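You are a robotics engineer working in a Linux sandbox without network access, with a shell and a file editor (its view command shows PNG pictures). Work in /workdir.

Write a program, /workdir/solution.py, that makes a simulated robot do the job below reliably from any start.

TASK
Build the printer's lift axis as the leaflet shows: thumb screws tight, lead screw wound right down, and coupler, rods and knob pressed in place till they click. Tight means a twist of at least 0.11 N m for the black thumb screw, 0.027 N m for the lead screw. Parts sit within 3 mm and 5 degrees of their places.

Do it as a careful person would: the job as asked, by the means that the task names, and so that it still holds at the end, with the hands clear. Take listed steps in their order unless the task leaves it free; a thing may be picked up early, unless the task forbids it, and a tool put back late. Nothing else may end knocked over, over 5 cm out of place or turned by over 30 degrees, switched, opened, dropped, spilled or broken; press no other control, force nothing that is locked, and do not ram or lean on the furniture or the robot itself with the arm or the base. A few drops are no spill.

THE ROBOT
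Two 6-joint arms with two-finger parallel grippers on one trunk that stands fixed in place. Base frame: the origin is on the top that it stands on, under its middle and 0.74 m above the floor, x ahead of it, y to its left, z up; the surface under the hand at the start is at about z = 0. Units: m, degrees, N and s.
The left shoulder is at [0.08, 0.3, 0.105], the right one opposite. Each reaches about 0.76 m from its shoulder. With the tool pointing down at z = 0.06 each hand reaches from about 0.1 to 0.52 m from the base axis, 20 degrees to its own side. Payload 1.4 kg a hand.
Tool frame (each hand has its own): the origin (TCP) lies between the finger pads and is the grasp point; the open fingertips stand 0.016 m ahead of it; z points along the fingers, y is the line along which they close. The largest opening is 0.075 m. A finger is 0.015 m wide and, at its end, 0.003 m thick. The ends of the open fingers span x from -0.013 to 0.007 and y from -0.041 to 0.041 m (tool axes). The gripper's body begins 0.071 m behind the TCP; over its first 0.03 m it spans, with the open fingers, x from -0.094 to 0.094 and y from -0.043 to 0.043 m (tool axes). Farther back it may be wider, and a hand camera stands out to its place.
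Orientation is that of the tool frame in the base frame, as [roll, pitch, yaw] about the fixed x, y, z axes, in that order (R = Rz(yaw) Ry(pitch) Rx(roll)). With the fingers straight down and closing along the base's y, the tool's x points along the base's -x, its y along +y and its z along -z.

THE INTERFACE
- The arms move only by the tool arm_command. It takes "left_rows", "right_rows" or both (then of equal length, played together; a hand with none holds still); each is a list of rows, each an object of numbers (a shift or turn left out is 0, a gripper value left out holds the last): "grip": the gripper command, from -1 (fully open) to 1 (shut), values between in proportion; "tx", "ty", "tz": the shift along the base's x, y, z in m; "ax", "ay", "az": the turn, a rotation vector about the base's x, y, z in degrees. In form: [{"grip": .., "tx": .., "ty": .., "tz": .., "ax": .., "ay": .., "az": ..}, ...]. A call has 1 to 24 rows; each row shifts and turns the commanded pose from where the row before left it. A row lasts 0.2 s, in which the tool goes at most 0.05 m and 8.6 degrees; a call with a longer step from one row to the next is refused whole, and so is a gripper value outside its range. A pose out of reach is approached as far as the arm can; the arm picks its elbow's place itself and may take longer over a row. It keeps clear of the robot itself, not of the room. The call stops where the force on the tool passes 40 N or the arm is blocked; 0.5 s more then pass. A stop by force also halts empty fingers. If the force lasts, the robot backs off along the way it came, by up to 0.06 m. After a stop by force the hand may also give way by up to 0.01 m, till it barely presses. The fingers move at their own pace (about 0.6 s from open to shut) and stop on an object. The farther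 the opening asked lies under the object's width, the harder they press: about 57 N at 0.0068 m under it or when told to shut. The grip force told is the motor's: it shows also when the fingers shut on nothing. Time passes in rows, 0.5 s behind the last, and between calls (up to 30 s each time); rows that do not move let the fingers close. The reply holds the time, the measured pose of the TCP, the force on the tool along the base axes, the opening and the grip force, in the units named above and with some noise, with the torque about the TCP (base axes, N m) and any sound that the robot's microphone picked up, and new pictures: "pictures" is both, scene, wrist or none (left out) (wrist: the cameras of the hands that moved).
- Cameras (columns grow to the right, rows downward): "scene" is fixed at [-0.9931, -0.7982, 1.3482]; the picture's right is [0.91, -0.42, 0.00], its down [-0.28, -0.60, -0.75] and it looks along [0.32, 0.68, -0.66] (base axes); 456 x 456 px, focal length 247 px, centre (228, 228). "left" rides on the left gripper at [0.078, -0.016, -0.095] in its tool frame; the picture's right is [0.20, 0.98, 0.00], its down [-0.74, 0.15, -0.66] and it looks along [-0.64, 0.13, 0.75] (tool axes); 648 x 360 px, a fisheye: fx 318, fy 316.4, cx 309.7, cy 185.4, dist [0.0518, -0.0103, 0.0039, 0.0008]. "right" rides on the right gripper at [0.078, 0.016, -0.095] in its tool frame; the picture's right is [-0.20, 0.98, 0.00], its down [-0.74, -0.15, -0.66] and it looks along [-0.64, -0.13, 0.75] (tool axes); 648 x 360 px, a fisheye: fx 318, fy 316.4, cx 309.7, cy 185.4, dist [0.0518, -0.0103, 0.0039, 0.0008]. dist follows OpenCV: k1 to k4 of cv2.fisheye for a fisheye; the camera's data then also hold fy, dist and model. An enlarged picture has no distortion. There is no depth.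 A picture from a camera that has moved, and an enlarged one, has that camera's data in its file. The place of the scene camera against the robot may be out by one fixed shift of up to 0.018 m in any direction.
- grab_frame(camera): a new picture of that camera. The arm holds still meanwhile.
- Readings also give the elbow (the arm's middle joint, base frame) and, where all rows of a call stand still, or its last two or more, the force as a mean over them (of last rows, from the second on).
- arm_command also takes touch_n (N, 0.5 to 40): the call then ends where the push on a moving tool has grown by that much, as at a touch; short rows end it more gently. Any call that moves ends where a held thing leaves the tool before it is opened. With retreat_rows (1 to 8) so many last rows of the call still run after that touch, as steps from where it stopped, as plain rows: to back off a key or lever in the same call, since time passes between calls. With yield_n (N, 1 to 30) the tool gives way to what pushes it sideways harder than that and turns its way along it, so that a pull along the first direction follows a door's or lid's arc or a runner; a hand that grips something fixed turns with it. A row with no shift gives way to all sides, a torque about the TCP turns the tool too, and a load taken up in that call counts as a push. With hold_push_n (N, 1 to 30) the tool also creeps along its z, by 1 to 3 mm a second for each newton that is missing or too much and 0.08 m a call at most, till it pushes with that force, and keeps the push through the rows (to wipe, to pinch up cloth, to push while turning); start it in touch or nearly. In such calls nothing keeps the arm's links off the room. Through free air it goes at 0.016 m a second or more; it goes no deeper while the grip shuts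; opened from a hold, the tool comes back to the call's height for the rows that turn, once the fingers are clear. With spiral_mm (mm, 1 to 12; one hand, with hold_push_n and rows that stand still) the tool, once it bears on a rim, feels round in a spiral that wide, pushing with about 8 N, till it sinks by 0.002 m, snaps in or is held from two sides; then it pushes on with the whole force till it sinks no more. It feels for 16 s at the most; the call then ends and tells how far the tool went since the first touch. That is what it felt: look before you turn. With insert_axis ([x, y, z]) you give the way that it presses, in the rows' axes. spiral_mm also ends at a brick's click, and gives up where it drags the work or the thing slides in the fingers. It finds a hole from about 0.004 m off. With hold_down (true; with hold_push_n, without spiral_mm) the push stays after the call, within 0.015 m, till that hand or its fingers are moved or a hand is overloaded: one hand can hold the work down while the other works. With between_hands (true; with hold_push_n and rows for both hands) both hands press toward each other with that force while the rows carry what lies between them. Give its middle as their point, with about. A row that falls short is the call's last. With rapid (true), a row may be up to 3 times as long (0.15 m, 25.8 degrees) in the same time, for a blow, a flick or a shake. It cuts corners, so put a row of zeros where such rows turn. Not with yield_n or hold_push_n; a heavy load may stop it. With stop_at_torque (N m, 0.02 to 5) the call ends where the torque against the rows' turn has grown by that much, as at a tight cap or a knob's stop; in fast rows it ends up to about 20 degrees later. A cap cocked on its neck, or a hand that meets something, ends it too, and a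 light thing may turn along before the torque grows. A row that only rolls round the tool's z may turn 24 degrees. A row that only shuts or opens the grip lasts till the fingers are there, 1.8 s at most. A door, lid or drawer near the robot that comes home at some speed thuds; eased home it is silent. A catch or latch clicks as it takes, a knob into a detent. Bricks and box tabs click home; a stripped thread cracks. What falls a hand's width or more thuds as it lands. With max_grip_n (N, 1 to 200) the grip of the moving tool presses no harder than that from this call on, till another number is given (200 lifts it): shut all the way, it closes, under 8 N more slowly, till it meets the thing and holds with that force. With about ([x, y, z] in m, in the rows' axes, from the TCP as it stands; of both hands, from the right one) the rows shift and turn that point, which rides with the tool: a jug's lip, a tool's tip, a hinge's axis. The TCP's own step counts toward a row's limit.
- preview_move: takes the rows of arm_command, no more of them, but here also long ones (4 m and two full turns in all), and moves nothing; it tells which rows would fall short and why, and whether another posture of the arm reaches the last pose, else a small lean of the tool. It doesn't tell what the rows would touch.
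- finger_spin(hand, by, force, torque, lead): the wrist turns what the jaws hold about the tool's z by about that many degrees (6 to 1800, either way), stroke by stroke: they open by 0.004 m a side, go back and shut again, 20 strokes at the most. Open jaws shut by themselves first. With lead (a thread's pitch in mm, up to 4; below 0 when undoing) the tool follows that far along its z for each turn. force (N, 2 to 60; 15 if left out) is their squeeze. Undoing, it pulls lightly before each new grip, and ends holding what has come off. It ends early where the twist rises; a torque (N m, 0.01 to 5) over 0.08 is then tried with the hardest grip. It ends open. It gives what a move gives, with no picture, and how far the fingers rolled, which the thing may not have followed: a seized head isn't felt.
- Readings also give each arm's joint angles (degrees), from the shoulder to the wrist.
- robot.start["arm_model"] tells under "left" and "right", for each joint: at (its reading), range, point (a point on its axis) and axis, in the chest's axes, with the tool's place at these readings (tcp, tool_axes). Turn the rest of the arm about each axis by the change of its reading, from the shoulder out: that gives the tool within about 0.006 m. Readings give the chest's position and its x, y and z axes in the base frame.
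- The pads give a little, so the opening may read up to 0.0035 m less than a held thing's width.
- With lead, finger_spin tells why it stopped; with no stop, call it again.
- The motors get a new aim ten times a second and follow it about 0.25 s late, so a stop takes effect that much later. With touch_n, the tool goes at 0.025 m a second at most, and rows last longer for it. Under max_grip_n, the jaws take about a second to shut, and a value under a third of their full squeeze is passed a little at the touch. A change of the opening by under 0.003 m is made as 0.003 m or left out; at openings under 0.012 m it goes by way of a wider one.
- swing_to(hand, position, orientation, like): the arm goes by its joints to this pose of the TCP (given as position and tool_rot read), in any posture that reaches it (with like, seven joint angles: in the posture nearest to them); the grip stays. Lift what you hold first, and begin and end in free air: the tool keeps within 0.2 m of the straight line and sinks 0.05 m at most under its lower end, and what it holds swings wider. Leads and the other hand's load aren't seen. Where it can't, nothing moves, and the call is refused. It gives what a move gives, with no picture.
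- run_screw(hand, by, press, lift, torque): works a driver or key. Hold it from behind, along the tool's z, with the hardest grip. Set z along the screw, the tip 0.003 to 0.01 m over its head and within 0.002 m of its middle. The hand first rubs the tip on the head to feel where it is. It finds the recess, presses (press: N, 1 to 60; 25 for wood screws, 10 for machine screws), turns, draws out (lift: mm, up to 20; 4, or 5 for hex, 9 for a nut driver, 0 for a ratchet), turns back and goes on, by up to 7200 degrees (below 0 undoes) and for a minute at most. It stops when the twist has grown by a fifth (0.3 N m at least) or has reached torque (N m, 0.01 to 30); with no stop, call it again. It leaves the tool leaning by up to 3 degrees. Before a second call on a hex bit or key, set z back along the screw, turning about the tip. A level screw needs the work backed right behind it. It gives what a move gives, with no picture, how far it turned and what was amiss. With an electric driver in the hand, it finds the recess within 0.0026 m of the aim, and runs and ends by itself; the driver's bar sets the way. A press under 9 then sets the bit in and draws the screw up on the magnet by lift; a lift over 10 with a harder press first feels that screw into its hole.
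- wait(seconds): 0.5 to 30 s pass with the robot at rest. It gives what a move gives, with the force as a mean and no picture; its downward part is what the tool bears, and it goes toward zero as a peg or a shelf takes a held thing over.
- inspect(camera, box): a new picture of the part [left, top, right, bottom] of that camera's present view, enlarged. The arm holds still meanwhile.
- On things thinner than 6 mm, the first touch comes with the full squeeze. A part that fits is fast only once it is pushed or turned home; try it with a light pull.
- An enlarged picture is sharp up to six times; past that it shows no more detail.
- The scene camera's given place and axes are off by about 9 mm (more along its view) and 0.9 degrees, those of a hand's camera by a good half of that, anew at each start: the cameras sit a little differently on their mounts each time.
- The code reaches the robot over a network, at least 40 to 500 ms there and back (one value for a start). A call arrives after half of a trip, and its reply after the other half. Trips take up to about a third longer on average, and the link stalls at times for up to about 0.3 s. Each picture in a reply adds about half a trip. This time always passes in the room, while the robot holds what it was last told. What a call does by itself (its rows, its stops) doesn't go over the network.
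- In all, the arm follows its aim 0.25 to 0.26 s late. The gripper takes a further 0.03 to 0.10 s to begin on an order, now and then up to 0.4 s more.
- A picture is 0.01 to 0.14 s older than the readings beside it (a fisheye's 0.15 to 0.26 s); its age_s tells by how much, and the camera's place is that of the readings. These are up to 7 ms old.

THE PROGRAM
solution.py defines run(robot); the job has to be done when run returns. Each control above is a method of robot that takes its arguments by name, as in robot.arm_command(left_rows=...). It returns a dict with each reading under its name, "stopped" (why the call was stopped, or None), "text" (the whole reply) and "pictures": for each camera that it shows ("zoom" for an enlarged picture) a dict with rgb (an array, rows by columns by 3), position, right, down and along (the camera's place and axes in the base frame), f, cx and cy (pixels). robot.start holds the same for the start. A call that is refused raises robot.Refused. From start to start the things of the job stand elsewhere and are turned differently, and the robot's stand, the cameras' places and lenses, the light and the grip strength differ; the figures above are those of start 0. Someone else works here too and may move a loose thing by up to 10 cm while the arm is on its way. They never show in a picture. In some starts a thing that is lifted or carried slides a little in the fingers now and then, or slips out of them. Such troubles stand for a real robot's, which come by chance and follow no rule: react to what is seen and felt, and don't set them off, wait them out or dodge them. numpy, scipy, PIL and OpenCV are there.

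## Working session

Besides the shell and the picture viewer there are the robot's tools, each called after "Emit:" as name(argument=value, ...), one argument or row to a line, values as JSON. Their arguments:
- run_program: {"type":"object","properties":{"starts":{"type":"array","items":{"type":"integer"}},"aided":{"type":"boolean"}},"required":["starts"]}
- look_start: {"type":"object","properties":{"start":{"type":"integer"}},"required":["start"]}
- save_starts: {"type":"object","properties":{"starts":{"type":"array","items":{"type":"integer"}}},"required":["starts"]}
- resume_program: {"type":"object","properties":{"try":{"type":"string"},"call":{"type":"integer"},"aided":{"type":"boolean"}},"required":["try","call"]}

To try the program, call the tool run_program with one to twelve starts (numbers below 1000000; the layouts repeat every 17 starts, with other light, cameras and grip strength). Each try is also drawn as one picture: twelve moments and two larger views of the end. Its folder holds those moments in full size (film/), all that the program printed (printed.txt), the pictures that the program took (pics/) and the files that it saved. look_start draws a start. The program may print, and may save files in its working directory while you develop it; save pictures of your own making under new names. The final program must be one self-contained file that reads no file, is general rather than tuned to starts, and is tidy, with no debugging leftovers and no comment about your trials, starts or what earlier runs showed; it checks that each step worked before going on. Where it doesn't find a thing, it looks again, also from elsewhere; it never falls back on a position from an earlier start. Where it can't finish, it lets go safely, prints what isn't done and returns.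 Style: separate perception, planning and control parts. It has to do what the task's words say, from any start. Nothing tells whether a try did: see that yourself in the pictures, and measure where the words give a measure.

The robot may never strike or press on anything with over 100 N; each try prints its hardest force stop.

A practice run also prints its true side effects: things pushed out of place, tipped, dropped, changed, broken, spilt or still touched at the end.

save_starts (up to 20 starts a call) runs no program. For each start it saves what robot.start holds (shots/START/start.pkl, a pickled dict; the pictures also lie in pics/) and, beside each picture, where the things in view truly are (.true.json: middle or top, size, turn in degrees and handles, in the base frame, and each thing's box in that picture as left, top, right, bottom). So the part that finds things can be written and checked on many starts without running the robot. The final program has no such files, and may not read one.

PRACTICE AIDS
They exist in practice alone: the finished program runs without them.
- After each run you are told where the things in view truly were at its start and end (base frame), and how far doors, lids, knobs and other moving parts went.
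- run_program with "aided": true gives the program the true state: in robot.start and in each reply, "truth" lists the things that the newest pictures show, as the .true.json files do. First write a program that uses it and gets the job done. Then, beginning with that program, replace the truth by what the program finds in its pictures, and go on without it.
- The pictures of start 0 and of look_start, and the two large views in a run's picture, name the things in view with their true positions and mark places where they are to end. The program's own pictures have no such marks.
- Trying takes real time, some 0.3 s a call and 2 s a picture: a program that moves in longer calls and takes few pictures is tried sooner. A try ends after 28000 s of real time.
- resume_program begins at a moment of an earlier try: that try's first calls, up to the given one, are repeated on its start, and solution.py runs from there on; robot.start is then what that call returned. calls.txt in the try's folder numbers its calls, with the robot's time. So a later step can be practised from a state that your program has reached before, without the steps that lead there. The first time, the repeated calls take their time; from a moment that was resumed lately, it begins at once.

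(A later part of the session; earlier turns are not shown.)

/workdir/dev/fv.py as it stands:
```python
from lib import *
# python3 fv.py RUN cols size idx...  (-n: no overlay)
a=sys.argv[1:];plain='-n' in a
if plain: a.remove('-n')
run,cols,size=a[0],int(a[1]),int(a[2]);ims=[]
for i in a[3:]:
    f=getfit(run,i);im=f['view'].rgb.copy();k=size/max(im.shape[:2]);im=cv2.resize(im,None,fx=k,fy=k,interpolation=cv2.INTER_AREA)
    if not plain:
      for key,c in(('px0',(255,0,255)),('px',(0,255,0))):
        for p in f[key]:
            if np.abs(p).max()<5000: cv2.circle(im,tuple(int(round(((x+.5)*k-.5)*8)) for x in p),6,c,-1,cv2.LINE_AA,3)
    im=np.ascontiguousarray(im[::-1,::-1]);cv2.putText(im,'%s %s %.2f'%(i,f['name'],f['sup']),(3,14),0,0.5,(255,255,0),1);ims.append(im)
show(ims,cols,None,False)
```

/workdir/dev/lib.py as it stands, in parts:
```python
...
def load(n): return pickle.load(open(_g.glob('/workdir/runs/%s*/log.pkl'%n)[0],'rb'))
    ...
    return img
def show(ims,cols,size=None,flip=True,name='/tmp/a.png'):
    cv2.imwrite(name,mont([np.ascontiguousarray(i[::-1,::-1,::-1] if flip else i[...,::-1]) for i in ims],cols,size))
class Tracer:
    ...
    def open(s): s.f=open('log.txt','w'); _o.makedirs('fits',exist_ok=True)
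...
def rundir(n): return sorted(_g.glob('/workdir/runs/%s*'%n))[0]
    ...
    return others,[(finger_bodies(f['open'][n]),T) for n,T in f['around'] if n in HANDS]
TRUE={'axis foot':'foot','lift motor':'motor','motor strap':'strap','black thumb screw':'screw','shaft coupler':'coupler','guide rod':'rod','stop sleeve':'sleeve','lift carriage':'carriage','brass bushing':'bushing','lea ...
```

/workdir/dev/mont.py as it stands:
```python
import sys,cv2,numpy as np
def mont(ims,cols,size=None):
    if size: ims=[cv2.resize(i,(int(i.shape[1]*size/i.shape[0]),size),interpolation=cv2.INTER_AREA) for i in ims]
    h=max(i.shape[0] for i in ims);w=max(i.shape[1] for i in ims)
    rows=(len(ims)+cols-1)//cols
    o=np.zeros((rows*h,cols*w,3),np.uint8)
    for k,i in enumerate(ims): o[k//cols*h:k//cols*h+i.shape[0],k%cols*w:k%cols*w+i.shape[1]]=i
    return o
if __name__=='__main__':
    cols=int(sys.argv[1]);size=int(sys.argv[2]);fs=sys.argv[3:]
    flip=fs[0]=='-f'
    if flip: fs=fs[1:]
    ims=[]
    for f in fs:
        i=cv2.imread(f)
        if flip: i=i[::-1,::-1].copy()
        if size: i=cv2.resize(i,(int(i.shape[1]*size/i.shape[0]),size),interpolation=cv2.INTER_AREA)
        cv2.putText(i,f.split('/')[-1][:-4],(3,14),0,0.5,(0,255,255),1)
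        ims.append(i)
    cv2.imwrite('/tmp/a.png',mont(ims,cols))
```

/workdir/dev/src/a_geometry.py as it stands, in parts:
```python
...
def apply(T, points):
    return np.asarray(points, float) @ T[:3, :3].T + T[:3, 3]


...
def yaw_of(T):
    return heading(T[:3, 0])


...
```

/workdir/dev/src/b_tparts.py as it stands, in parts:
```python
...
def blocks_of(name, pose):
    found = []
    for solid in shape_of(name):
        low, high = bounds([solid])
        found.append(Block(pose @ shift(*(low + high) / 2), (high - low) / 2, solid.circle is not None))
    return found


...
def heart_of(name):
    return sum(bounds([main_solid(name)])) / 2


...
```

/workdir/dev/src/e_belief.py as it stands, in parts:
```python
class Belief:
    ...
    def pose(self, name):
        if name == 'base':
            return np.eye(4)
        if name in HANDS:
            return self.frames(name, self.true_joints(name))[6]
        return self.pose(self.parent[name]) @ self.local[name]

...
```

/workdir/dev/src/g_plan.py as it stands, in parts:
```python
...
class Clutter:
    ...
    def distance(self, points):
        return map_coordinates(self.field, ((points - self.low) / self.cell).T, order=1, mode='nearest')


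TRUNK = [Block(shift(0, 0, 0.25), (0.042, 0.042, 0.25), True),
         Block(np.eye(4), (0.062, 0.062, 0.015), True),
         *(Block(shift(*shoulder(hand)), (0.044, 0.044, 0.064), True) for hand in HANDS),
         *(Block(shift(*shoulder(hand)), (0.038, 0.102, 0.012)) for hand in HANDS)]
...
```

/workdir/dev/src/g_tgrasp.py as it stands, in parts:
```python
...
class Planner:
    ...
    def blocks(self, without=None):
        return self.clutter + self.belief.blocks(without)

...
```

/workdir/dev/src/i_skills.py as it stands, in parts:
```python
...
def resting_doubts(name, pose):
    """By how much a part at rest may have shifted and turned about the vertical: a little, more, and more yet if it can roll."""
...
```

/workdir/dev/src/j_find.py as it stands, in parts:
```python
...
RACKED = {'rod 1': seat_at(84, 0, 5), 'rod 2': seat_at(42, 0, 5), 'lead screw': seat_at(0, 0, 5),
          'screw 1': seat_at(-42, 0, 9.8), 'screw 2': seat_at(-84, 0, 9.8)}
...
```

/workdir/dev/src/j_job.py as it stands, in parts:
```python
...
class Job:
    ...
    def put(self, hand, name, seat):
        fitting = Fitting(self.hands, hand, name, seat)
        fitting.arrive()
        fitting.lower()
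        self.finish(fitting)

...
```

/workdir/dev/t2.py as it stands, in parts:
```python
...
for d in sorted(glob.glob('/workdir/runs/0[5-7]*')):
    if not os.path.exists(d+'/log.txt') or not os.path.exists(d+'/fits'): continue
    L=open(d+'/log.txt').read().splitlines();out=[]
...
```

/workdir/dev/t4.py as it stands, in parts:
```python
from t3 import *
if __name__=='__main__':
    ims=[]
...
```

```bash
cd /workdir/dev; cat > stuck.py <<'EOF'
from lib import *
import re
def stuck(run,name,upto=None):
    x=ck(run);d=rundir(run);last=None
    for l in open(d+'/log.txt'):
        m=re.match(r'\[(\d+) \d+\] fit#(\d+) \w+ (.*) sup',l)
        if m and m.group(3)==name and 'BAD' not in l and (upto is None or int(m.group(1))<upto): last=int(m.group(2))
    f=pickle.load(open(f'{d}/fits/{last}.pkl','rb'));T=f['cam']@f['pose']
    x.belief.put(name,'base',T,resting_doubts(name,T)[0]);return x,T
def top(x,name,extra=(),size=0.16,k=2000):
    b=x.belief;c=apply(b.pose(name),heart_of(name));g=np.arange(-size,size,0.001)
    G=np.stack(np.meshgrid(c[0]-g,c[1]-g,indexing='ij'),-1).reshape(-1,2);img=np.full((len(G),3),255,np.uint8)
    for z in (0.004,0.012,0.03,0.06,0.1):
        P=np.c_[G,np.full(len(G),z)]
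        for B in x.planner.clutter[:1]: img[B.distance(P)<0]=(200-z*1500,255-z*1500,200-z*1500)
        for B in b.blocks(name)+TRUNK: img[B.distance(P)<0]=(180-z*1500,)*3
        for B in blocks_of(name,b.pose(name)): img[B.distance(P)<0]=(0,0,255-z*1500)
    return cv2.resize(img.reshape(len(g),len(g),3),None,fx=1.5,fy=1.5,interpolation=cv2.INTER_NEAREST)
CASES=[('085_start189','motor',None),('085_start185','screw 2',None),('085_start188','lead screw',None),('085_start187','rod 1',None)]
if __name__=='__main__':
    ims=[]
    for run,name,upto in CASES:
        x,T=stuck(run,name,upto);print(run,name,T[:3,3],'axis',T[:3,2],'stand',x.belief.pose('stand')[:3,3],round(yaw_of(x.belief.pose('stand'))),[n for n in RACKED if x.belief.parent.get(n)=='stand'])
        ims.append(top(x,name))
    cv2.imwrite('/tmp/a.png',np.vstack([np.hstack(ims[:2]),np.hstack(ims[2:])]))
EOF
python3 stuck.py; grep -n "MISHAP\|FAKE" ../runs/085_start187/log.txt | cut -c1-140 | head -12; sed -n 1,183p src/c_robot.py | grep -n -A32 "def finger_balls"
```

```text
96:[182 326] FAKE DROP motor from [0.274 0.11  0.052] foot [ 0.169 -0.007]
97:[184 329] MISHAP Setback left the tool ['fit', 'put', 'arrive', 'approach', 'bad']
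150:[249 431] MISHAP Missing the strap is not where it was ['fit', 'fetch', 'take', 'grasp']
203:[322 566] FAKE DROP screw 1 from [ 0.415 -0.252  0.045] foot [ 0.169 -0.007]
204:[324 568] MISHAP Setback left the tool ['fit', 'fetch', 'put', 'arrive', 'approach', 'bad']
236:[370 641] MISHAP Setback the screw 1 has slid in the fingers ['fit', 'put', 'lower', 'enter', 'look']
237:[373 644] MISHAP BadGrasp the screw 1 cannot reach its place in this grasp ['fit', 'put', '__init__']
268:[418 713] MISHAP Setback the screw 1 has slid in the fingers ['fit', 'put', 'lower', 'enter', 'look']
496:[895 1557] FAKE DROP rod 1 from [0.295 0.028 0.114] foot [ 0.169 -0.005]
498:[897 1559] MISHAP Setback left the tool ['fit', 'put', 'arrive', 'approach', 'bad']
663:[1085 1887] MISHAP Setback the rod 1 is not to be found ['recover', 'refind', 'search', 'scour']
707:[1193 2081] MISHAP Missing the rod 1 is not where it was ['fit', 'fetch']
148:def finger_balls(opening):
149-    """Balls (x, y, z, radius) that fill the fingers, in the tool frame."""
150-    balls = []
151-    for z, count in ((14.6, 3), (9, 3), (2, 4), (-6, 4), (-15, 4), (-26, 4), (-39, 4), (-54, 5)):
152-        far, outer = (np.interp(-z, -FINGER_SECTIONS[:, 0], FINGER_SECTIONS[:, k]) for k in (1, 2))
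153-        radius = max(2.0, outer / 2)
154-        for x in np.linspace(far + 0.8 * radius, FINGER_FACE - 0.8 * radius, count):
155-            balls += [(x, side * (opening / 2 / MM + outer / 2), z, radius) for side in (-1, 1)]
156-    heels = [(-86, side * (opening / 2 / MM + y), -58, 9) for side in (-1, 1) for y in (6, 18)]
157-    return np.array(balls + heels) * MM
158-
159-
160-def hand_balls(hand):
161-    """Balls that fill the gripper's body and its camera, in the tool frame."""
162-    aside = -16 * SIDE[hand]
163-    rails = [(x, y, -79, 14) for x in (-82, -58, -32, -6) for y in (-34, 34)]
164-    racks = [(x, y, -71, 14) for x in (-82, -63, -44, -25, -6) for y in (-18, 0, 18)]
165-    body = [(-44, 0, z, 36) for z in (-112, -145, -180)]
166-    camera = [(x, aside * (x + 44) / 129, 0.1 * x - 114, 10) for x in (2, 20, 38, 56)] + [(85, aside, -103, 22)]
167-    return np.array(racks + rails + body + camera) * MM
168-
169-
170-# Balls that fill the arm: the joint whose frame they ride in, and (x, y, z, radius) in mm.
171-ARM_BALLS = [(0, [(0, 0, -30, 42), (20, -15, 41, 40), (20, 15, 41, 40)]),
172-             (1, [(0, 0, z, 38) for z in (50, 100, 150, 205)] + [(0, 0, 264, 42)]),
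173-             (2, [(-60, 0, z, 40) for z in (30, 100, 170, 245)]),
174-             (3, [(-55, 0, 30, 36), (-62, 0, 74, 40)])]
175-BELOW_ELBOW = 7
176-
177-
178-def arm_balls(frames, on_tool):
179-    """Balls of the whole arm at these frames, for one posture or many; on_tool come first."""
180-    groups = [(6, on_tool)] + [(joint, np.array(balls) * MM) for joint, balls in ARM_BALLS]Traceback (most recent call last):
  File "/workdir/dev/stuck.py", line 23, in <module>
    x,T=stuck(run,name,upto);print(run,name,T[:3,3],'axis',T[:3,2],'stand',x.belief.pose('stand')[:3,3],round(yaw_of(x.belief.pose('stand'))),[n for n in RACKED if x.belief.parent.get(n)=='stand'])
        ~~~~~^^^^^^^^^^^^^^^
  File "/workdir/dev/stuck.py", line 4, in stuck
    x=ck(run);d=rundir(run);last=None
      ^^
NameError: name 'ck' is not defined
```

View /tmp/a.png

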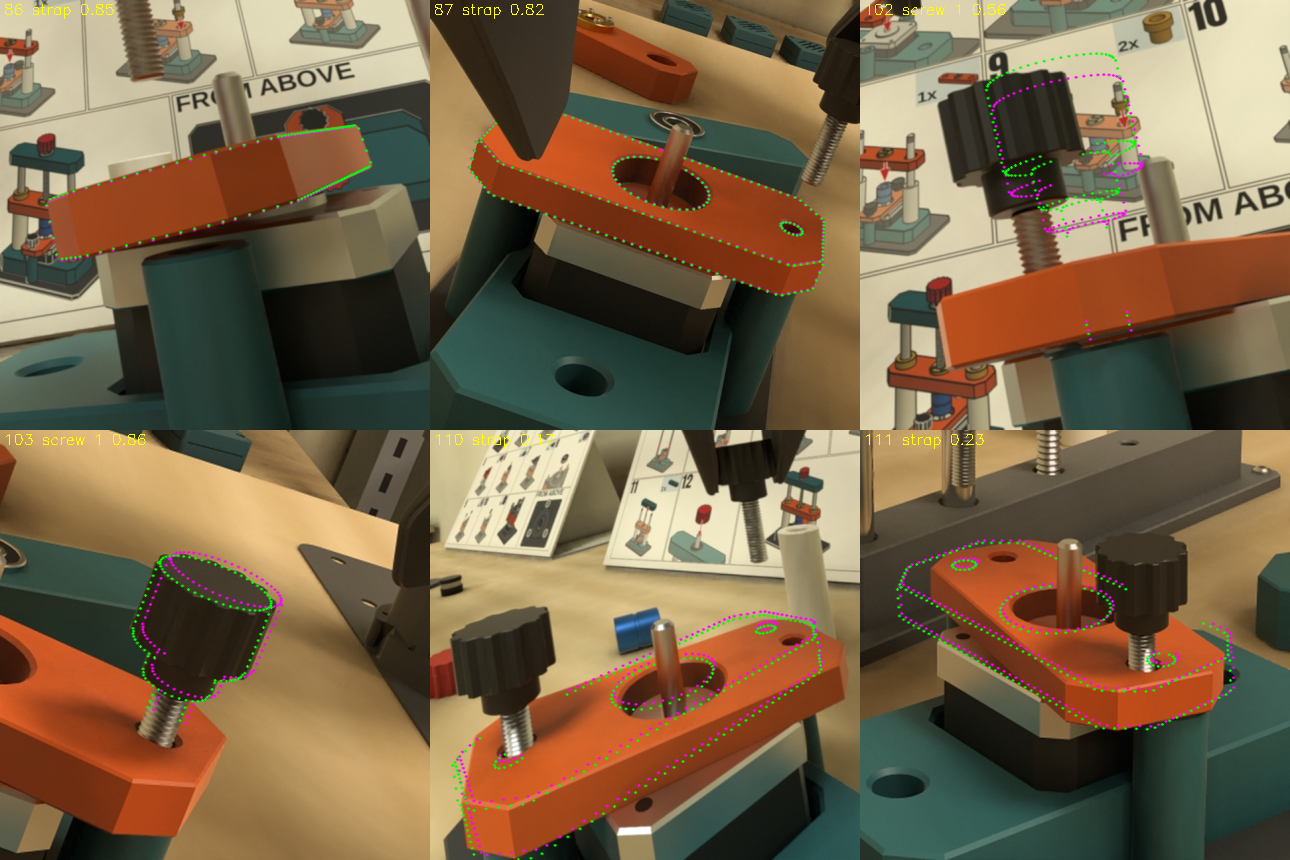

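```bash
cd /workdir/dev; sed -i 's/^from lib import \*/from exp import */' stuck.py; python3 stuck.py
```

```text
085_start189 motor [ 0.4386 -0.1465  0.021 ] axis [ 0.8428  0.5381 -0.0122] stand [ 0.4151 -0.2695  0.0001] 90 ['rod 1', 'rod 2', 'lead screw', 'screw 1']
085_start185 screw 2 [ 0.4516 -0.2114  0.0079] axis [0.8321 0.5545 0.0125] stand [ 0.415  -0.2271  0.0002] 89 ['rod 1', 'rod 2', 'lead screw']
085_start188 lead screw [0.4728 0.0014 0.008 ] axis [-0.0556  0.9984  0.0047] stand [ 0.3627 -0.1188  0.0002] 90 []
085_start187 rod 1 [0.385  0.6311 0.0112] axis [-0.0353 -0.9804 -0.1937] stand [ 0.3096 -0.1726  0.0003] 90 ['rod 2', 'lead screw']
```

View /tmp/a.png

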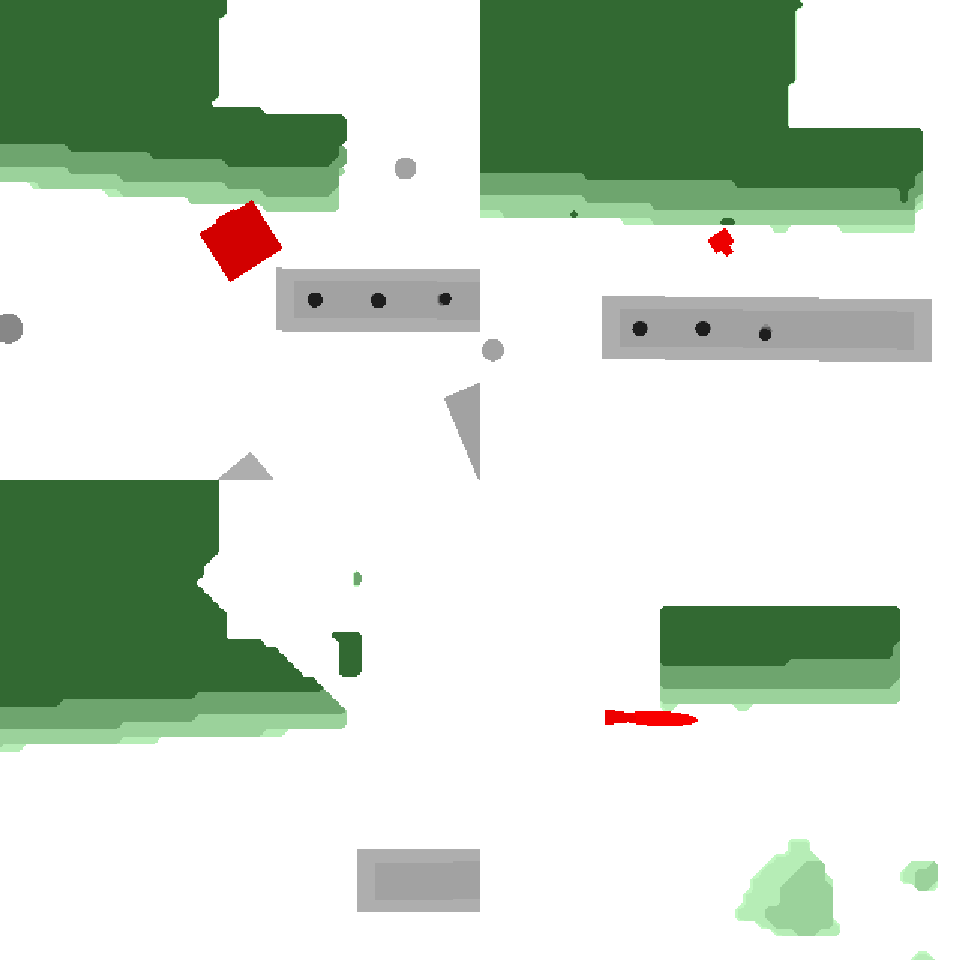

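```bash
cd /workdir/dev; awk -F'[][ ]' '$2>=890 && $2<1200' ../runs/085_start187/log.txt | cut -c1-120 | grep -v "^$" | awk '{k=$3" "$4" "$5; if ($3 ~ /^fit#/) {print $1,$3,$4,$5,$6,$7,$8,$9,$10,$11,$12,$13,$14} else print}' | grep -v "BAD" | head -50; echo; grep -n "FAKE\|MISHAP" ../runs/085_start188/log.txt | tail -16 | head -5 | cut -c1-150
```

```text
[890 1547] gripped name=rod 1 w=0.0089 miss=[ 0.1  0.8 -0. ]
[894 1554] slippage name=rod 1 found=[14, 24, 20, 24, 38, 22, 18, 14, 17, 16, 15, 14, 16, 17, 18, 17, 13, 17, 17, 18, 16
[895 1557] FAKE DROP rod 1 from [0.295 0.028 0.114] foot [ 0.169 -0.005]
[896 1557]   reply arm_command {'max_grip_n': 200} None ['heard: thud']
[897 1559] MISHAP Setback left the tool ['fit', 'put', 'arrive', 'approach', 'bad']
[909 1578] bar merit=0.5556 middle=[ 0.227 -0.038  0.004] way=[-0.68 -0.74 -0.  ]
[909 1578] bar merit=0.2759 middle=[ 0.012 -0.179  0.018] way=[-0.18  0.97 -0.16]
[909 1578] bar merit=0.2927 middle=[ 0.22  -0.028  0.039] way=[-0.75 -0.51  0.42]
[914 fit#312 right rod 1 sup 0.98 n 82 surprise 1.1 [ 3.5
[916 fit#313 right rod 1 sup 0.75 n 132 surprise 1.2 [-2.2 2.
[918 fit#314 right rod 1 sup 0.78 n 130 surprise 0.1 [-0. 0.1
[920 fit#315 right rod 1 sup 0.75 n 129 surprise 0.3 [ 0.1
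[920 1602] roll name=rod 1 way=[[-0.0138  0.0753  0.    ]] took=[3.4]
[922 fit#316 right rod 1 sup 0.78 n 137 surprise 0.4 [ 0.1
[923 1604] band low=0.07710123 high=-0.2209878
[926 fit#317 right rod 1 sup 1.00 n 96 surprise 1.3 [-0.3 -1.3
[927 1610] band low=nan high=nan
[931 fit#318 right rod 1 sup 0.85 n 124 surprise 1.7 [ 0.6
[932 1617] band low=nan high=nan
[935 1619] hunt name=rod 1 merit=0.3473 change=[-11.4  -3.2 -15.2  -6.4   7.5   0. ]
[935 1619] hunt name=rod 1 merit=0.3173 change=[  0.3 -11.8 -15.4 -10.3   1.8   0.2]
[935 1619] hunt name=rod 1 merit=0.2778 change=[-12.3  -0.9   7.5  -5.2  11.3  -0.1]
[940 1630] hunt name=rod 1 merit=0.6032 change=[12.   6.8 -5.5  1.   7.2 -0. ]
[940 fit#324 right rod 1 sup 0.58 n 118 surprise 1.6 [ 6.2
[944 1636] hunt name=rod 1 merit=0.4284 change=[-17.6 -18.8   4.   -8.7   4.7  -0. ]
[944 1636] hunt name=rod 1 merit=0.4007 change=[-13.1 -21.4   6.5  -8.9   4.2   0. ]
[944 1636] hunt name=rod 1 merit=0.3646 change=[ -9.3 -18.7   7.4  -7.8   5.4   0.1]
[947 1642] hunt name=rod 1 merit=0.0828 change=[ 24.3  19.8  24.7  15.6 -10.6   0.1]
[947 1642] hunt name=rod 1 merit=0.0657 change=[ -6.7  -4.9 -20.    3.2   5.7  -0. ]
[947 1642] hunt name=rod 1 merit=0.0647 change=[  5.5   1.5 -23.7   4.7   1.8   0. ]
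[952 1651] hunt name=rod 1 merit=0.2 change=[-11.4  21.4 -24.2  14.8   1.2  -0.2]
[952 1651] hunt name=rod 1 merit=0.1847 change=[ -7.9  19.1 -19.4  14.5  -0.2   0.1]
[952 1651] hunt name=rod 1 merit=0.1656 change=[  8.8  11.4 -12.1  13.4  -3.9   0. ]
[960 1671] bar merit=0.5357 middle=[ 0.238 -0.023  0.007] way=[-0.72 -0.69  0.05]
[960 1671] bar merit=0.4435 middle=[ 0.217 -0.027  0.032] way=[-0.77 -0.54  0.34]
[960 1671] bar merit=0.3781 middle=[ 0.236 -0.007  0.028] way=[-0.46 -0.84 -0.3 ]
[965 fit#337 right rod 1 sup 0.92 n 85 surprise 1.7 [ 4.
[967 fit#338 right rod 1 sup 0.52 n 128 surprise 1.7 [-4. 2.3
[970 1693] hunt name=rod 1 merit=0.4623 change=[  0.3   2.3 -21.4   1.2  -0.1   0.3]
[970 fit#340 right rod 1 sup 0.53 n 92 surprise 0.3 [ 0.4
[970 1693] hunt name=rod 1 merit=0.4623 change=[ -0.7   1.8 -20.8   0.9   0.4  -0.1]
[970 fit#341 right rod 1 sup 0.51 n 95 surprise 0.2 [ 0.2
[970 1693] hunt name=rod 1 merit=0.4425 change=[ -0.4   1.9 -19.2   1.    0.2  -0. ]
[970 fit#342 right rod 1 sup 0.51 n 94 surprise 0.3 [ 0.
[973 1698] hunt name=rod 1 merit=0.4717 change=[  0.1   2.2 -21.2   1.1  -0.   -0. ]
[973 fit#344 right rod 1 sup 0.51 n 86 surprise 0.5 [-0.5 -6.3
[973 1698] hunt name=rod 1 merit=0.4673 change=[  0.4   2.3 -21.4   1.1  -0.1   0.1]
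[973 fit#345 right rod 1 sup 0.51 n 83 surprise 0.3 [ 0.2
[973 1698] hunt name=rod 1 merit=0.4579 change=[  0.4   2.3 -21.4   1.1  -0.1   0. ]
[973 fit#346 right rod 1 sup 0.51 n 86 surprise 0.6 [-0.7 -6.3

468:[860 1635] MISHAP Setback the sleeve 1 sticks above its place ['fit', 'put', 'lower']
643:[1147 2072] FAKE DROP lead screw from [ 0.343 -0.095  0.063] foot [0.178 0.099]
644:[1149 2074] MISHAP Setback left the tool ['fit', 'put', 'arrive', 'approach', 'bad']
703:[1267 2320] MISHAP Missing the lead screw is not where it was ['fit', 'fetch']
726:[1307 2387] MISHAP Missing the lead screw is not where it was ['fit', 'fetch']
```

```bash
cd /workdir/dev; cat src/f_map.py
```

```text
def shades(view):
    """For each pixel of a wide picture, how much it looks like the table's wood and like each material."""
    tones = view.tones(view.smooth)
    red, blue, light = np.moveaxis(tones, -1, 0)
    woody = step(0.085 - np.abs(red), 0.02) * step(0.1 - np.abs(blue), 0.025) * step(0.13 - blue + red, 0.025)
    light = light - np.percentile(light[woody >= min(0.5, woody.max())], 65)
    found = {colour: likeness(colour, tones) for colour in ('teal', 'blue', 'gold')}
    warm, redder = likeness('red', tones), step(blue + 0.2, 0.08)
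    plain = np.clip(1 - warm - sum(found.values()), 0, 1)
    dark, neutral = step(-0.75 - light, 0.15), step(blue - red - 0.12, 0.03)
    return {**found, 'red': warm * redder, 'orange': warm * (1 - redder), 'wood': woody * step(light + 0.95, 0.12),
            'dark': plain * dark, 'white': plain * neutral * step(light + 0.45, 0.1), 'grey': plain * np.maximum(neutral, dark)}


class TableMap:
    """What several wide pictures agree on, over a grid on the table."""

    CELL = 0.0025

    def __init__(self, belief, shots, known):
        low, high = (-0.04, -0.62), (0.68, 0.62)
        self.shots, self.views, self.levels = shots, [], {}
        self.grid = np.stack(np.meshgrid(*(np.arange(a, b, self.CELL) for a, b in zip(low, high)), indexing='ij'), -1)
        for shot in shots:
            to_camera = inverse(belief.camera_then(shot.hand, *shot.readings[shot.hand][:2])[0])
            maps = shades(shot.view)
            seen = self.open_pixels(belief, shot, to_camera, known)
            layers = np.stack([255 * seen * m for m in (1, *maps.values())], -1).astype(np.uint8)
            self.views.append((shot.view, to_camera, layers))
        self.colours = list(maps)

    @staticmethod
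    def open_pixels(belief, shot, to_camera, known):
        """The pixels of a shot that neither the robot nor a known part covers."""
        view, seen = shot.view, np.ones(shot.view.rgb.shape[:2], np.uint8)

        def cover(points):
            if (points[:, 2] > 0.01).all():
                ways = (points[:, None] + np.linspace(0, 1, 4)[:, None, None, None] * (points - points[:, None])).reshape(-1, 3)
                cv2.fillConvexPoly(seen, cv2.convexHull(np.rint(view.project(ways)).astype(np.int32)), 0)

        for hand in HANDS:
            frames = to_camera @ belief.camera_then(hand, *shot.readings[hand][:2])[1]
            for side, first in itertools.product((-1, 1), range(len(FINGER_SECTIONS) - 1)):
                cover(apply(frames[6], finger_corners(shot.readings[hand][2], side, FINGER_SECTIONS[first:first + 2])))
            centres, radii = arm_balls(frames, hand_balls(hand))
            first = len(hand_balls(hand)) * (hand == shot.hand)
            for centre, radius in zip(centres[first:], radii[first:]):
                cover(centre + 1.25 * radius * BALL_POINTS)
        for name in known:
            for solid in shape_of(name):
                rim = solid.outline[::max(1, len(solid.outline) // 9)]
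                cover(apply(to_camera @ belief.pose(name), [(*p, z) for p in rim for z in (solid.z0, solid.z1)]))
        return cv2.erode(seen, np.ones((5, 5), np.uint8)).astype(np.float32)

    def votes(self, points):
        """For points in the room: in how many pictures each is seen, and in how many it has each colour."""
        total = 0.0
        for view, to_camera, layers in self.views:
            local = apply(to_camera, points)
            pixels = np.rint(view.project(local)).astype(int)
            usable = view.holds(pixels, 1) & (local[..., 2] > 0.04)
            weight = usable * np.clip((0.75 - np.linalg.norm(local, axis=-1)) / 0.25, 0, 1)
            pixels *= usable[..., None]
            total = total + (weight / 255)[..., None].astype(np.float32) * layers[pixels[..., 1], pixels[..., 0]]
        return total[..., 0], dict(zip(self.colours, np.moveaxis(total[..., 1:], -1, 0)))

    def level(self, height):
        height = round(height / 0.004) * 0.004
        if height not in self.levels:
            self.levels[height] = self.votes(np.dstack([self.grid, np.full(self.grid.shape[:2], height)]))
        return self.levels[height]

    def candidates(self, name, rests, least_merit):
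        """Merits and poses of the places where a part may rest in one of some ways, best first."""
        main, best = main_solid(name), np.zeros(self.grid.shape[:2], np.float32)
        broad = [solid for solid in shape_of(name) if np.ptp(solid.outline[:, 0]) > 0.8 * np.ptp(main.outline[:, 0])]
        poses, choice = [], np.zeros(best.shape, int)
        for rest in rests:
            low, high = np.sort(apply(rest, np.outer([broad[0].z0, broad[-1].z1], Z))[:, 2])
            top = apply(rest, corners_of([main]))[:, 2].max() if symmetry_of(name) else 0.0 if is_lying(rest) else high
            height = max(top - 0.005, high - 0.005, (low + high) / 2)
            seen, votes = self.level(height)
            own = sum(votes[colour] for colour in LOOKS.get(kind_of(name), [main.colour])) / (seen + 0.3)
            bare = np.minimum(1, (votes['wood'] + 0.2) / (0.4 * seen + 0.2))
            for yaw in yaws_of(name, rest, 7.5 if symmetry_of(name) else 22.5):
                inside, ring = self.stencil(name, turn(Z, yaw) @ rest, height)
                merit = cv2.filter2D(own, -1, inside - 0.7 * ring) + 0.6 * (cv2.filter2D(bare, -1, ring) - 1)
                choice[merit > best], best = len(poses), np.maximum(best, merit)
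                poses.append(turn(Z, yaw) @ rest)
        peaks = np.argwhere((best > least_merit) & (best == cv2.dilate(best, np.ones((11, 11)))))
        found = [(float(best[i, j]), shift(*self.grid[i, j]) @ poses[choice[i, j]]) for i, j in peaks]
        return sorted(found, key=lambda candidate: -candidate[0])

    def stencil(self, name, pose, height):
        """Weights for the cells within a part's main body, and for a ring round the part."""
        cells = int((reach_of(name) + 0.01) / self.CELL)
        span = self.CELL * np.arange(-cells, cells + 1)
        points = np.array(list(itertools.product(span, span, [height])))
        blocks = blocks_of(name, pose)
        inside = np.min([block.distance(points) for block in blocks], 0) < -0.001
        gap = np.min([block.distance(np.c_[points[:, :2], np.full(len(points), block.pose[2, 3])]) for block in blocks], 0)
        return [(mask / mask.sum()).reshape(len(span), -1).astype(np.float32) for mask in (inside, (gap > 0.003) & (gap < 0.009))]

    def ends(self):
        """Where the table ends to the right and to the left."""
        seen, votes = self.level(0.004)
        wood = (votes['wood'] > 0.3 * seen)[np.abs(self.grid[:, 0, 0] - 0.22) < 0.12]
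        return self.grid[0, wood.mean(0) > 0.3, 1][[0, -1]]

    def heights(self):
        """How high things may stand on each cell, which is till a picture shows wood above it, and how high they are hollow."""
        seen, votes = self.level(0.004)
        wood, (first, last) = votes['wood'] > 0.3 * seen, self.ends()
        within = (first + 0.025 < self.grid[..., 1]) & (self.grid[..., 1] < last - 0.025)
        standing = ((seen > 0.9) | (self.grid[..., 0] > 0.56)) & ~wood & within
        standing = cv2.morphologyEx(standing.astype(np.uint8), cv2.MORPH_OPEN, np.ones((3, 3))) > 0
        heights = 0.012 * standing
        for height in np.arange(0.012, 0.28, 0.01):
            count, colours = self.votes(np.c_[self.grid[standing], np.full(standing.sum(), height)])
            blind = (count < 0.5) & (self.grid[standing][:, 0] < 0.35)
            standing[standing] = (colours['wood'] < np.maximum(0.7, 0.2 * count)) & ~blind
            heights[standing] = height + 0.01
        limits, hollows = self.leaflet_slopes(heights > 0)
        return np.minimum(cv2.morphologyEx(heights, cv2.MORPH_CLOSE, np.ones((5, 5))), limits), hollows

    def leaflet_slopes(self, covered):
        """The greatest height on each cell that the leaflets have, which lean back from their front edges,
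        and the height up to which they are hollow at their open sides."""
        seen, votes = self.level(0.004)
        limits, hollows = np.full(covered.shape, np.inf), np.zeros(covered.shape)
        paper = cv2.morphologyEx(covered.astype(np.uint8), cv2.MORPH_OPEN, np.ones((31, 31)))
        count, labels = cv2.connectedComponents(paper)
        for label in range(1, count):
            sheet = labels == label
            if votes['white'][sheet].sum() > 0.4 * seen[sheet].sum():
                sheet = covered & (cv2.dilate(sheet.astype(np.uint8), np.ones((9, 41))) > 0)
                fronts = np.where(sheet, self.grid[..., 0], 9.0).min(0)
                behind = self.grid[..., 0] - cv2.erode(fronts, np.ones((21, 1)))[:, 0]
                limits[sheet] = np.maximum(0.02, 0.03 + 2.4 * behind)[sheet]
                sides = sheet & (cv2.erode(cv2.dilate(sheet.astype(np.uint8), np.ones((1, 11))), np.ones((1, 81))) == 0)
                hollows[sides] = 1.96 * behind[sides] - 0.03
        return limits, hollows


LOOKS = {'motor': ['grey'], 'stand': ['grey'], 'carriage': ['orange', 'red', 'gold'], 'strap': ['orange', 'red']}
BALL_POINTS = unit([p for p in itertools.product((-1, 0, 1), repeat=3) if sum(map(abs, p)) in (1, 3)])


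class BarMap:
    """Where several wide pictures agree on a thin bar, as a long part shows that has fallen."""

    HEADINGS = np.radians(np.arange(0, 180, 15))
    STEP = 0.006

    def __init__(self, belief, shots, clutter):
        self.blocks, self.views = clutter + belief.blocks(), []
        streaky = [name for name in belief.parts() if is_long(name) or name == 'stand']
        for shot in shots:
            camera = belief.camera_then(shot.hand, *shot.readings[shot.hand][:2])[0]
            seen = TableMap.open_pixels(belief, shot, inverse(camera), streaky) * self.clear_rays(shot.view, camera, clutter)
            self.views.append((shot.view, inverse(camera), seen, self.streaks(shot.view) * seen[..., None]))

    @staticmethod
    def clear_rays(view, camera, clutter):
        """The pixels whose rays get past the gripper's body and the clutter to the table near by."""
        pixels = np.moveaxis(np.mgrid[3:view.width:6, 3:view.height:6], 0, -1)
        rays = view.rays(pixels) @ camera[:3, :3].T
        lengths = (camera[2, 3] - 0.01) / np.maximum(-rays[..., 2:], 0.01)
        points = camera[:3, 3] + np.linspace(0.3, 1, 30)[:, None, None, None] * lengths * rays
        clear = (gaps(points, 0.0, clutter) > 0.008).all(0) & (lengths[..., 0] < 0.65) & (pixels[..., 1] < 0.88 * view.height)
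        return cv2.resize(clear.T.astype(np.float32), (view.width, view.height))

    def streaks(self, view):
        """For each pixel and heading, how well slopes of light both ways run along it there."""
        light = np.log(view.smooth + 20).mean(-1)
        slopes = np.dstack([cv2.Sobel(light, -1, 1, 0), cv2.Sobel(light, -1, 0, 1)]) / 8
        slopes /= np.linalg.norm(slopes, axis=-1, keepdims=True) + 0.04
        along, across = (slopes @ np.float32([np.cos(a), np.sin(a)]) for a in (self.HEADINGS, self.HEADINGS + np.pi / 2))
        rising, falling, ragged = (cv2.GaussianBlur(np.maximum(part, 0), (0, 0), 3) for part in (across, -across, np.abs(along)))
        return np.clip((np.minimum(rising, falling) - 0.8 * ragged) / 0.08, 0, 1)

    def votes(self, points, ways=None):
        """The share of the pictures that show a streak at some points, running these ways or any way."""
        total, count = 0.0, 0.5
        for view, to_camera, seen, streaks in self.views:
            local = apply(to_camera, points)
            pixels = view.project(local)
            weight = view.holds(pixels, 1) & (local[..., 2] > 0.04)
            column, row = np.moveaxis(np.rint(pixels).astype(int) * weight[..., None], -1, 0)
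            if ways is None:
                found = streaks.max(-1)[row, column]
            else:
                run = view.project(apply(to_camera, points + 0.001 * ways)) - pixels
                found = streaks[row, column, np.rint(np.arctan2(run[..., 1], run[..., 0]) / self.HEADINGS[1]).astype(int) % 12]
                weight = weight * np.minimum(1, np.linalg.norm(run, axis=-1) / 0.7)
            total, count = total + weight * found, count + weight * seen[row, column]
        return total / np.maximum(count, 2.5)

    def slid(self, middles, ways, length):
        """Merits and middles of bars, each slid along its line to where it suits best.

        The streak stops at both ends of a bar; one lies on the table, and the upper half does too or leans on something."""
        count, upward = round(length / self.STEP), ways * np.copysign(1, ways[:, 2:])
        points = middles[:, None] + self.STEP * np.arange(-count - 5, count + 6)[:, None] * upward[:, None]
        room, votes = gaps(points, 0.0, self.blocks), self.votes(points, ways[:, None])
        room, votes, points = (sliding_window_view(values, count + 11, 1) for values in (room, votes, points))
        within = np.where(room > 0.002, votes, -0.3)[..., 5:-5].mean(-1)
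        beyond = np.maximum(votes[..., :4].mean(-1), votes[..., -4:].mean(-1))
        afloat = np.maximum(points[..., 2, 5] - 0.004, room[..., 5 + count // 2:-5].min(-1))
        merits = within - 0.8 * beyond - 30 * np.maximum(0, afloat - 0.008)
        return merits.max(1), points[np.arange(len(points)), merits.argmax(1)].mean(-1)

    def candidates(self, name):
        """Merits and poses of the likeliest places of a long part, best first."""
        rng, length, found = np.random.default_rng(0), top_of(name)[2], []
        grid = np.moveaxis(np.mgrid[0:0.62:0.005, -0.6:0.6:0.005, 0.005:0.11:0.005], 0, -1)
        votes = self.votes(grid)
        spots = grid[(votes > 0.4) & (votes == maximum_filter(votes, 3))]
        spots = rng.permutation(spots[gaps(spots, 0.0, self.blocks) > 0.002])[:1500]
        apart = cdist(spots, spots)
        firsts, seconds = spots[rng.permutation(np.argwhere(np.triu((apart > 0.03) & (apart < length))))[:20000].T]
        ways = unit(seconds - firsts)
        merits, middles = self.slid((firsts + seconds) / 2, ways, length)
        while len(found) < 3 and merits.max(initial=0) > 0.2:
            middle, way = middles[merits.argmax()], ways[merits.argmax()]
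            merits[np.linalg.norm(np.cross(middles - middle, way), axis=1) < 0.02] = 0
            for size in (0.003, 0.002, 0.001):
                tried = unit(way + 16 * size * rng.standard_normal((400, 3)))
                merit, slid = self.slid(middle + size * rng.standard_normal((400, 3)), tried, length)
                middle, way = slid[merit.argmax()], tried[merit.argmax()]
            pose = shift(*middle) @ turn(Z, heading(way)) @ turn(Y, np.degrees(np.arccos(way[2]))) @ shift(*-heart_of(name))
            found.append((merit.max(), pose))
            TRACE('bar', merit=merit.max(), middle=middle.round(3), way=way.round(2))
        return sorted(found, key=lambda candidate: -candidate[0])
```

```bash
cd /workdir/dev; python3 fv.py 085_start187 3 430 312 313 316 317 318 337; grep -n -A42 "def ends_as_thought" src/f_eyes.py; awk -F'[][ ]' '$2>=1147 && $2<1268' ../runs/085_start188/log.txt | cut -c1-100 | grep -v "BAD\|hunt" | head -40
```

```text
409:    def ends_as_thought(self, hand, name):
410-        return {'coupler': self.read_bore, 'rod': self.band_is_high, 'lead screw': self.thread_is_low}[kind_of(name)](hand, name)
411-
412-    def teal_patches(self, hand, view):
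413-        """Rays to the teal patches of a wide picture that are as large as the foot, largest first."""
414-        teal = likeness('teal', view.tones(cv2.blur(view.smooth, (3, 3)))) > 0.5
415-        _, _, stats, centres = cv2.connectedComponentsWithStats(teal.astype(np.uint8))
416-        camera, rays = self.belief.pose(camera_of(hand)), view.rays(centres[1:])
417-        falling = -rays @ camera[2, :3]
418-        distances = (camera[2, 3] - 0.02) / np.maximum(falling, 1e-3)
419-        areas = stats[1:, 4] * (distances / view.focal[0]) ** 2 * (falling > 0.5)
420-        return [rays[i] * distances[i] for i in np.argsort(-areas)[:2] if 0.003 < areas[i] < 0.02]
421-
422-    def spot_foot(self, hand, view):
423-        """Finds the foot in a wide picture while the arm's errors are not yet known."""
424-        camera = camera_of(hand)
425-        for patch in self.teal_patches(hand, view):
426-            before, new = self.belief.snapshot(), 'foot' not in self.belief.local
427-            if new:
428-                self.belief.put('foot', 'base', shift(*apply(self.belief.pose(camera), patch)[:2]), spread([80, 80, 0.1], 0.05))
429-            T = self.belief.relative(camera, 'foot')[0]
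430-            sight, miss = unit(patch @ T[:3, :3]), unit(patch) * norm(apply(T, 0.02 * Z)) - apply(T, 0.02 * Z)
431-            if norm(miss) < 0.09:
432-                across = np.zeros((6, 6))
433-                across[:3, :3] = (np.eye(3) - np.outer(sight, sight)) / 0.005 ** 2
434-                self.belief.constrain(camera, 'foot', moved(T, miss), across)
435-                if self.identify(hand, 'foot', [np.eye(4)], 0.62) if new else self.measure(hand, 'foot', least_support=0.62):
436-                    return True
437-            self.belief.go_back(before)
438-        return False
439-
440-    def measure_fingers(self, hand):
441-        opening = self.link.opening(hand)
442-        T = inverse(self.belief.local[camera_of(hand)])
443-        view = self.close(hand, apply(T, finger_outline(opening, T).points * [1, 1.15, 1] + [0, 0, 0.006]))
444-        return self.fit(hand, hand, view, lambda T: finger_outline(opening, T), 0.5)
[1147 2072] FAKE DROP lead screw from [ 0.343 -0.095  0.063] foot [0.178 0.099]
[1149 2074] MISHAP Setback left the tool ['fit', 'put', 'arrive', 'approach', 'bad']
[1162 2101] bar merit=0.4115 middle=[ 0.595 -0.288  0.004] way=[0.08 1.   0.01]
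[1162 2101] bar merit=0.3723 middle=[0.154 0.018 0.012] way=[-1.    0.04 -0.05]
[1162 2101] bar merit=0.4191 middle=[ 0.567 -0.017  0.007] way=[1.   0.01 0.07]
[1168 2117] fit#350 left lead screw sup 0.58 n 49 surprise 1.2  [-3.6 -2.1  7.8 -0.7  1.2  0.1]
[1168 2117] fit#351 left lead screw sup 0.55 n 42 surprise 2.2  [ 2.2 -7.9  5.5  0.3 -0.2 -0. ]
[1186 2157] bar merit=0.4298 middle=[ 0.565 -0.014  0.004] way=[-1.   -0.09  0.01]
[1186 2157] bar merit=0.3309 middle=[0.151 0.02  0.011] way=[-1.   -0.04  0.09]
[1186 2157] bar merit=0.3465 middle=[0.454 0.055 0.004] way=[-0.14  0.99  0.02]
[1234 2253] bar merit=0.5898 middle=[0.456 0.053 0.003] way=[-0.01  1.    0.01]
[1234 2253] bar merit=0.3811 middle=[ 0.141 -0.025  0.021] way=[ 0.85 -0.44  0.27]
[1234 2253] bar merit=0.3343 middle=[ 0.601 -0.14   0.003] way=[0.1 1.  0. ]
[1237 2266] fit#372 left lead screw sup 0.85 n 106 surprise 3.7  [  0.  -13.6   1.3  -2.2   1.8  -0.
[1239 2271] fit#373 left lead screw sup 0.81 n 106 surprise 2.7  [-3.6  0.5 -0.6  0.2 -0.4 -0.1]
[1241 2273] fit#374 left lead screw sup 0.90 n 106 surprise 0.7  [ 0.  -1.2 -0.2 -0.3 -0.3  0. ]
[1243 2277] fit#375 left lead screw sup 0.90 n 106 surprise 0.7  [-0.1  0.2  0.1 -0.2 -0.2  0. ]
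[1243 2277] roll name=lead screw way=[[-0.3906  0.1821  0.    ]] took=[3.8]
[1245 2278] fit#376 left lead screw sup 0.90 n 106 surprise 0.5  [ 0.1 -0.5  0.2 -0.3 -0.2 -0. ]
[1248 2282] fit#377 left lead screw sup 0.89 n 106 surprise 0.7  [-0.8  0.5 -0.4  0.4  0.4 -0. ]
[1251 2286] fit#378 left lead screw sup 0.46 n 106 surprise 1.0  [ 0.3  0.7  0.4 -0.3 -0.   0. ]
[1267 2320] MISHAP Missing the lead screw is not where it was ['fit', 'fetch']
```

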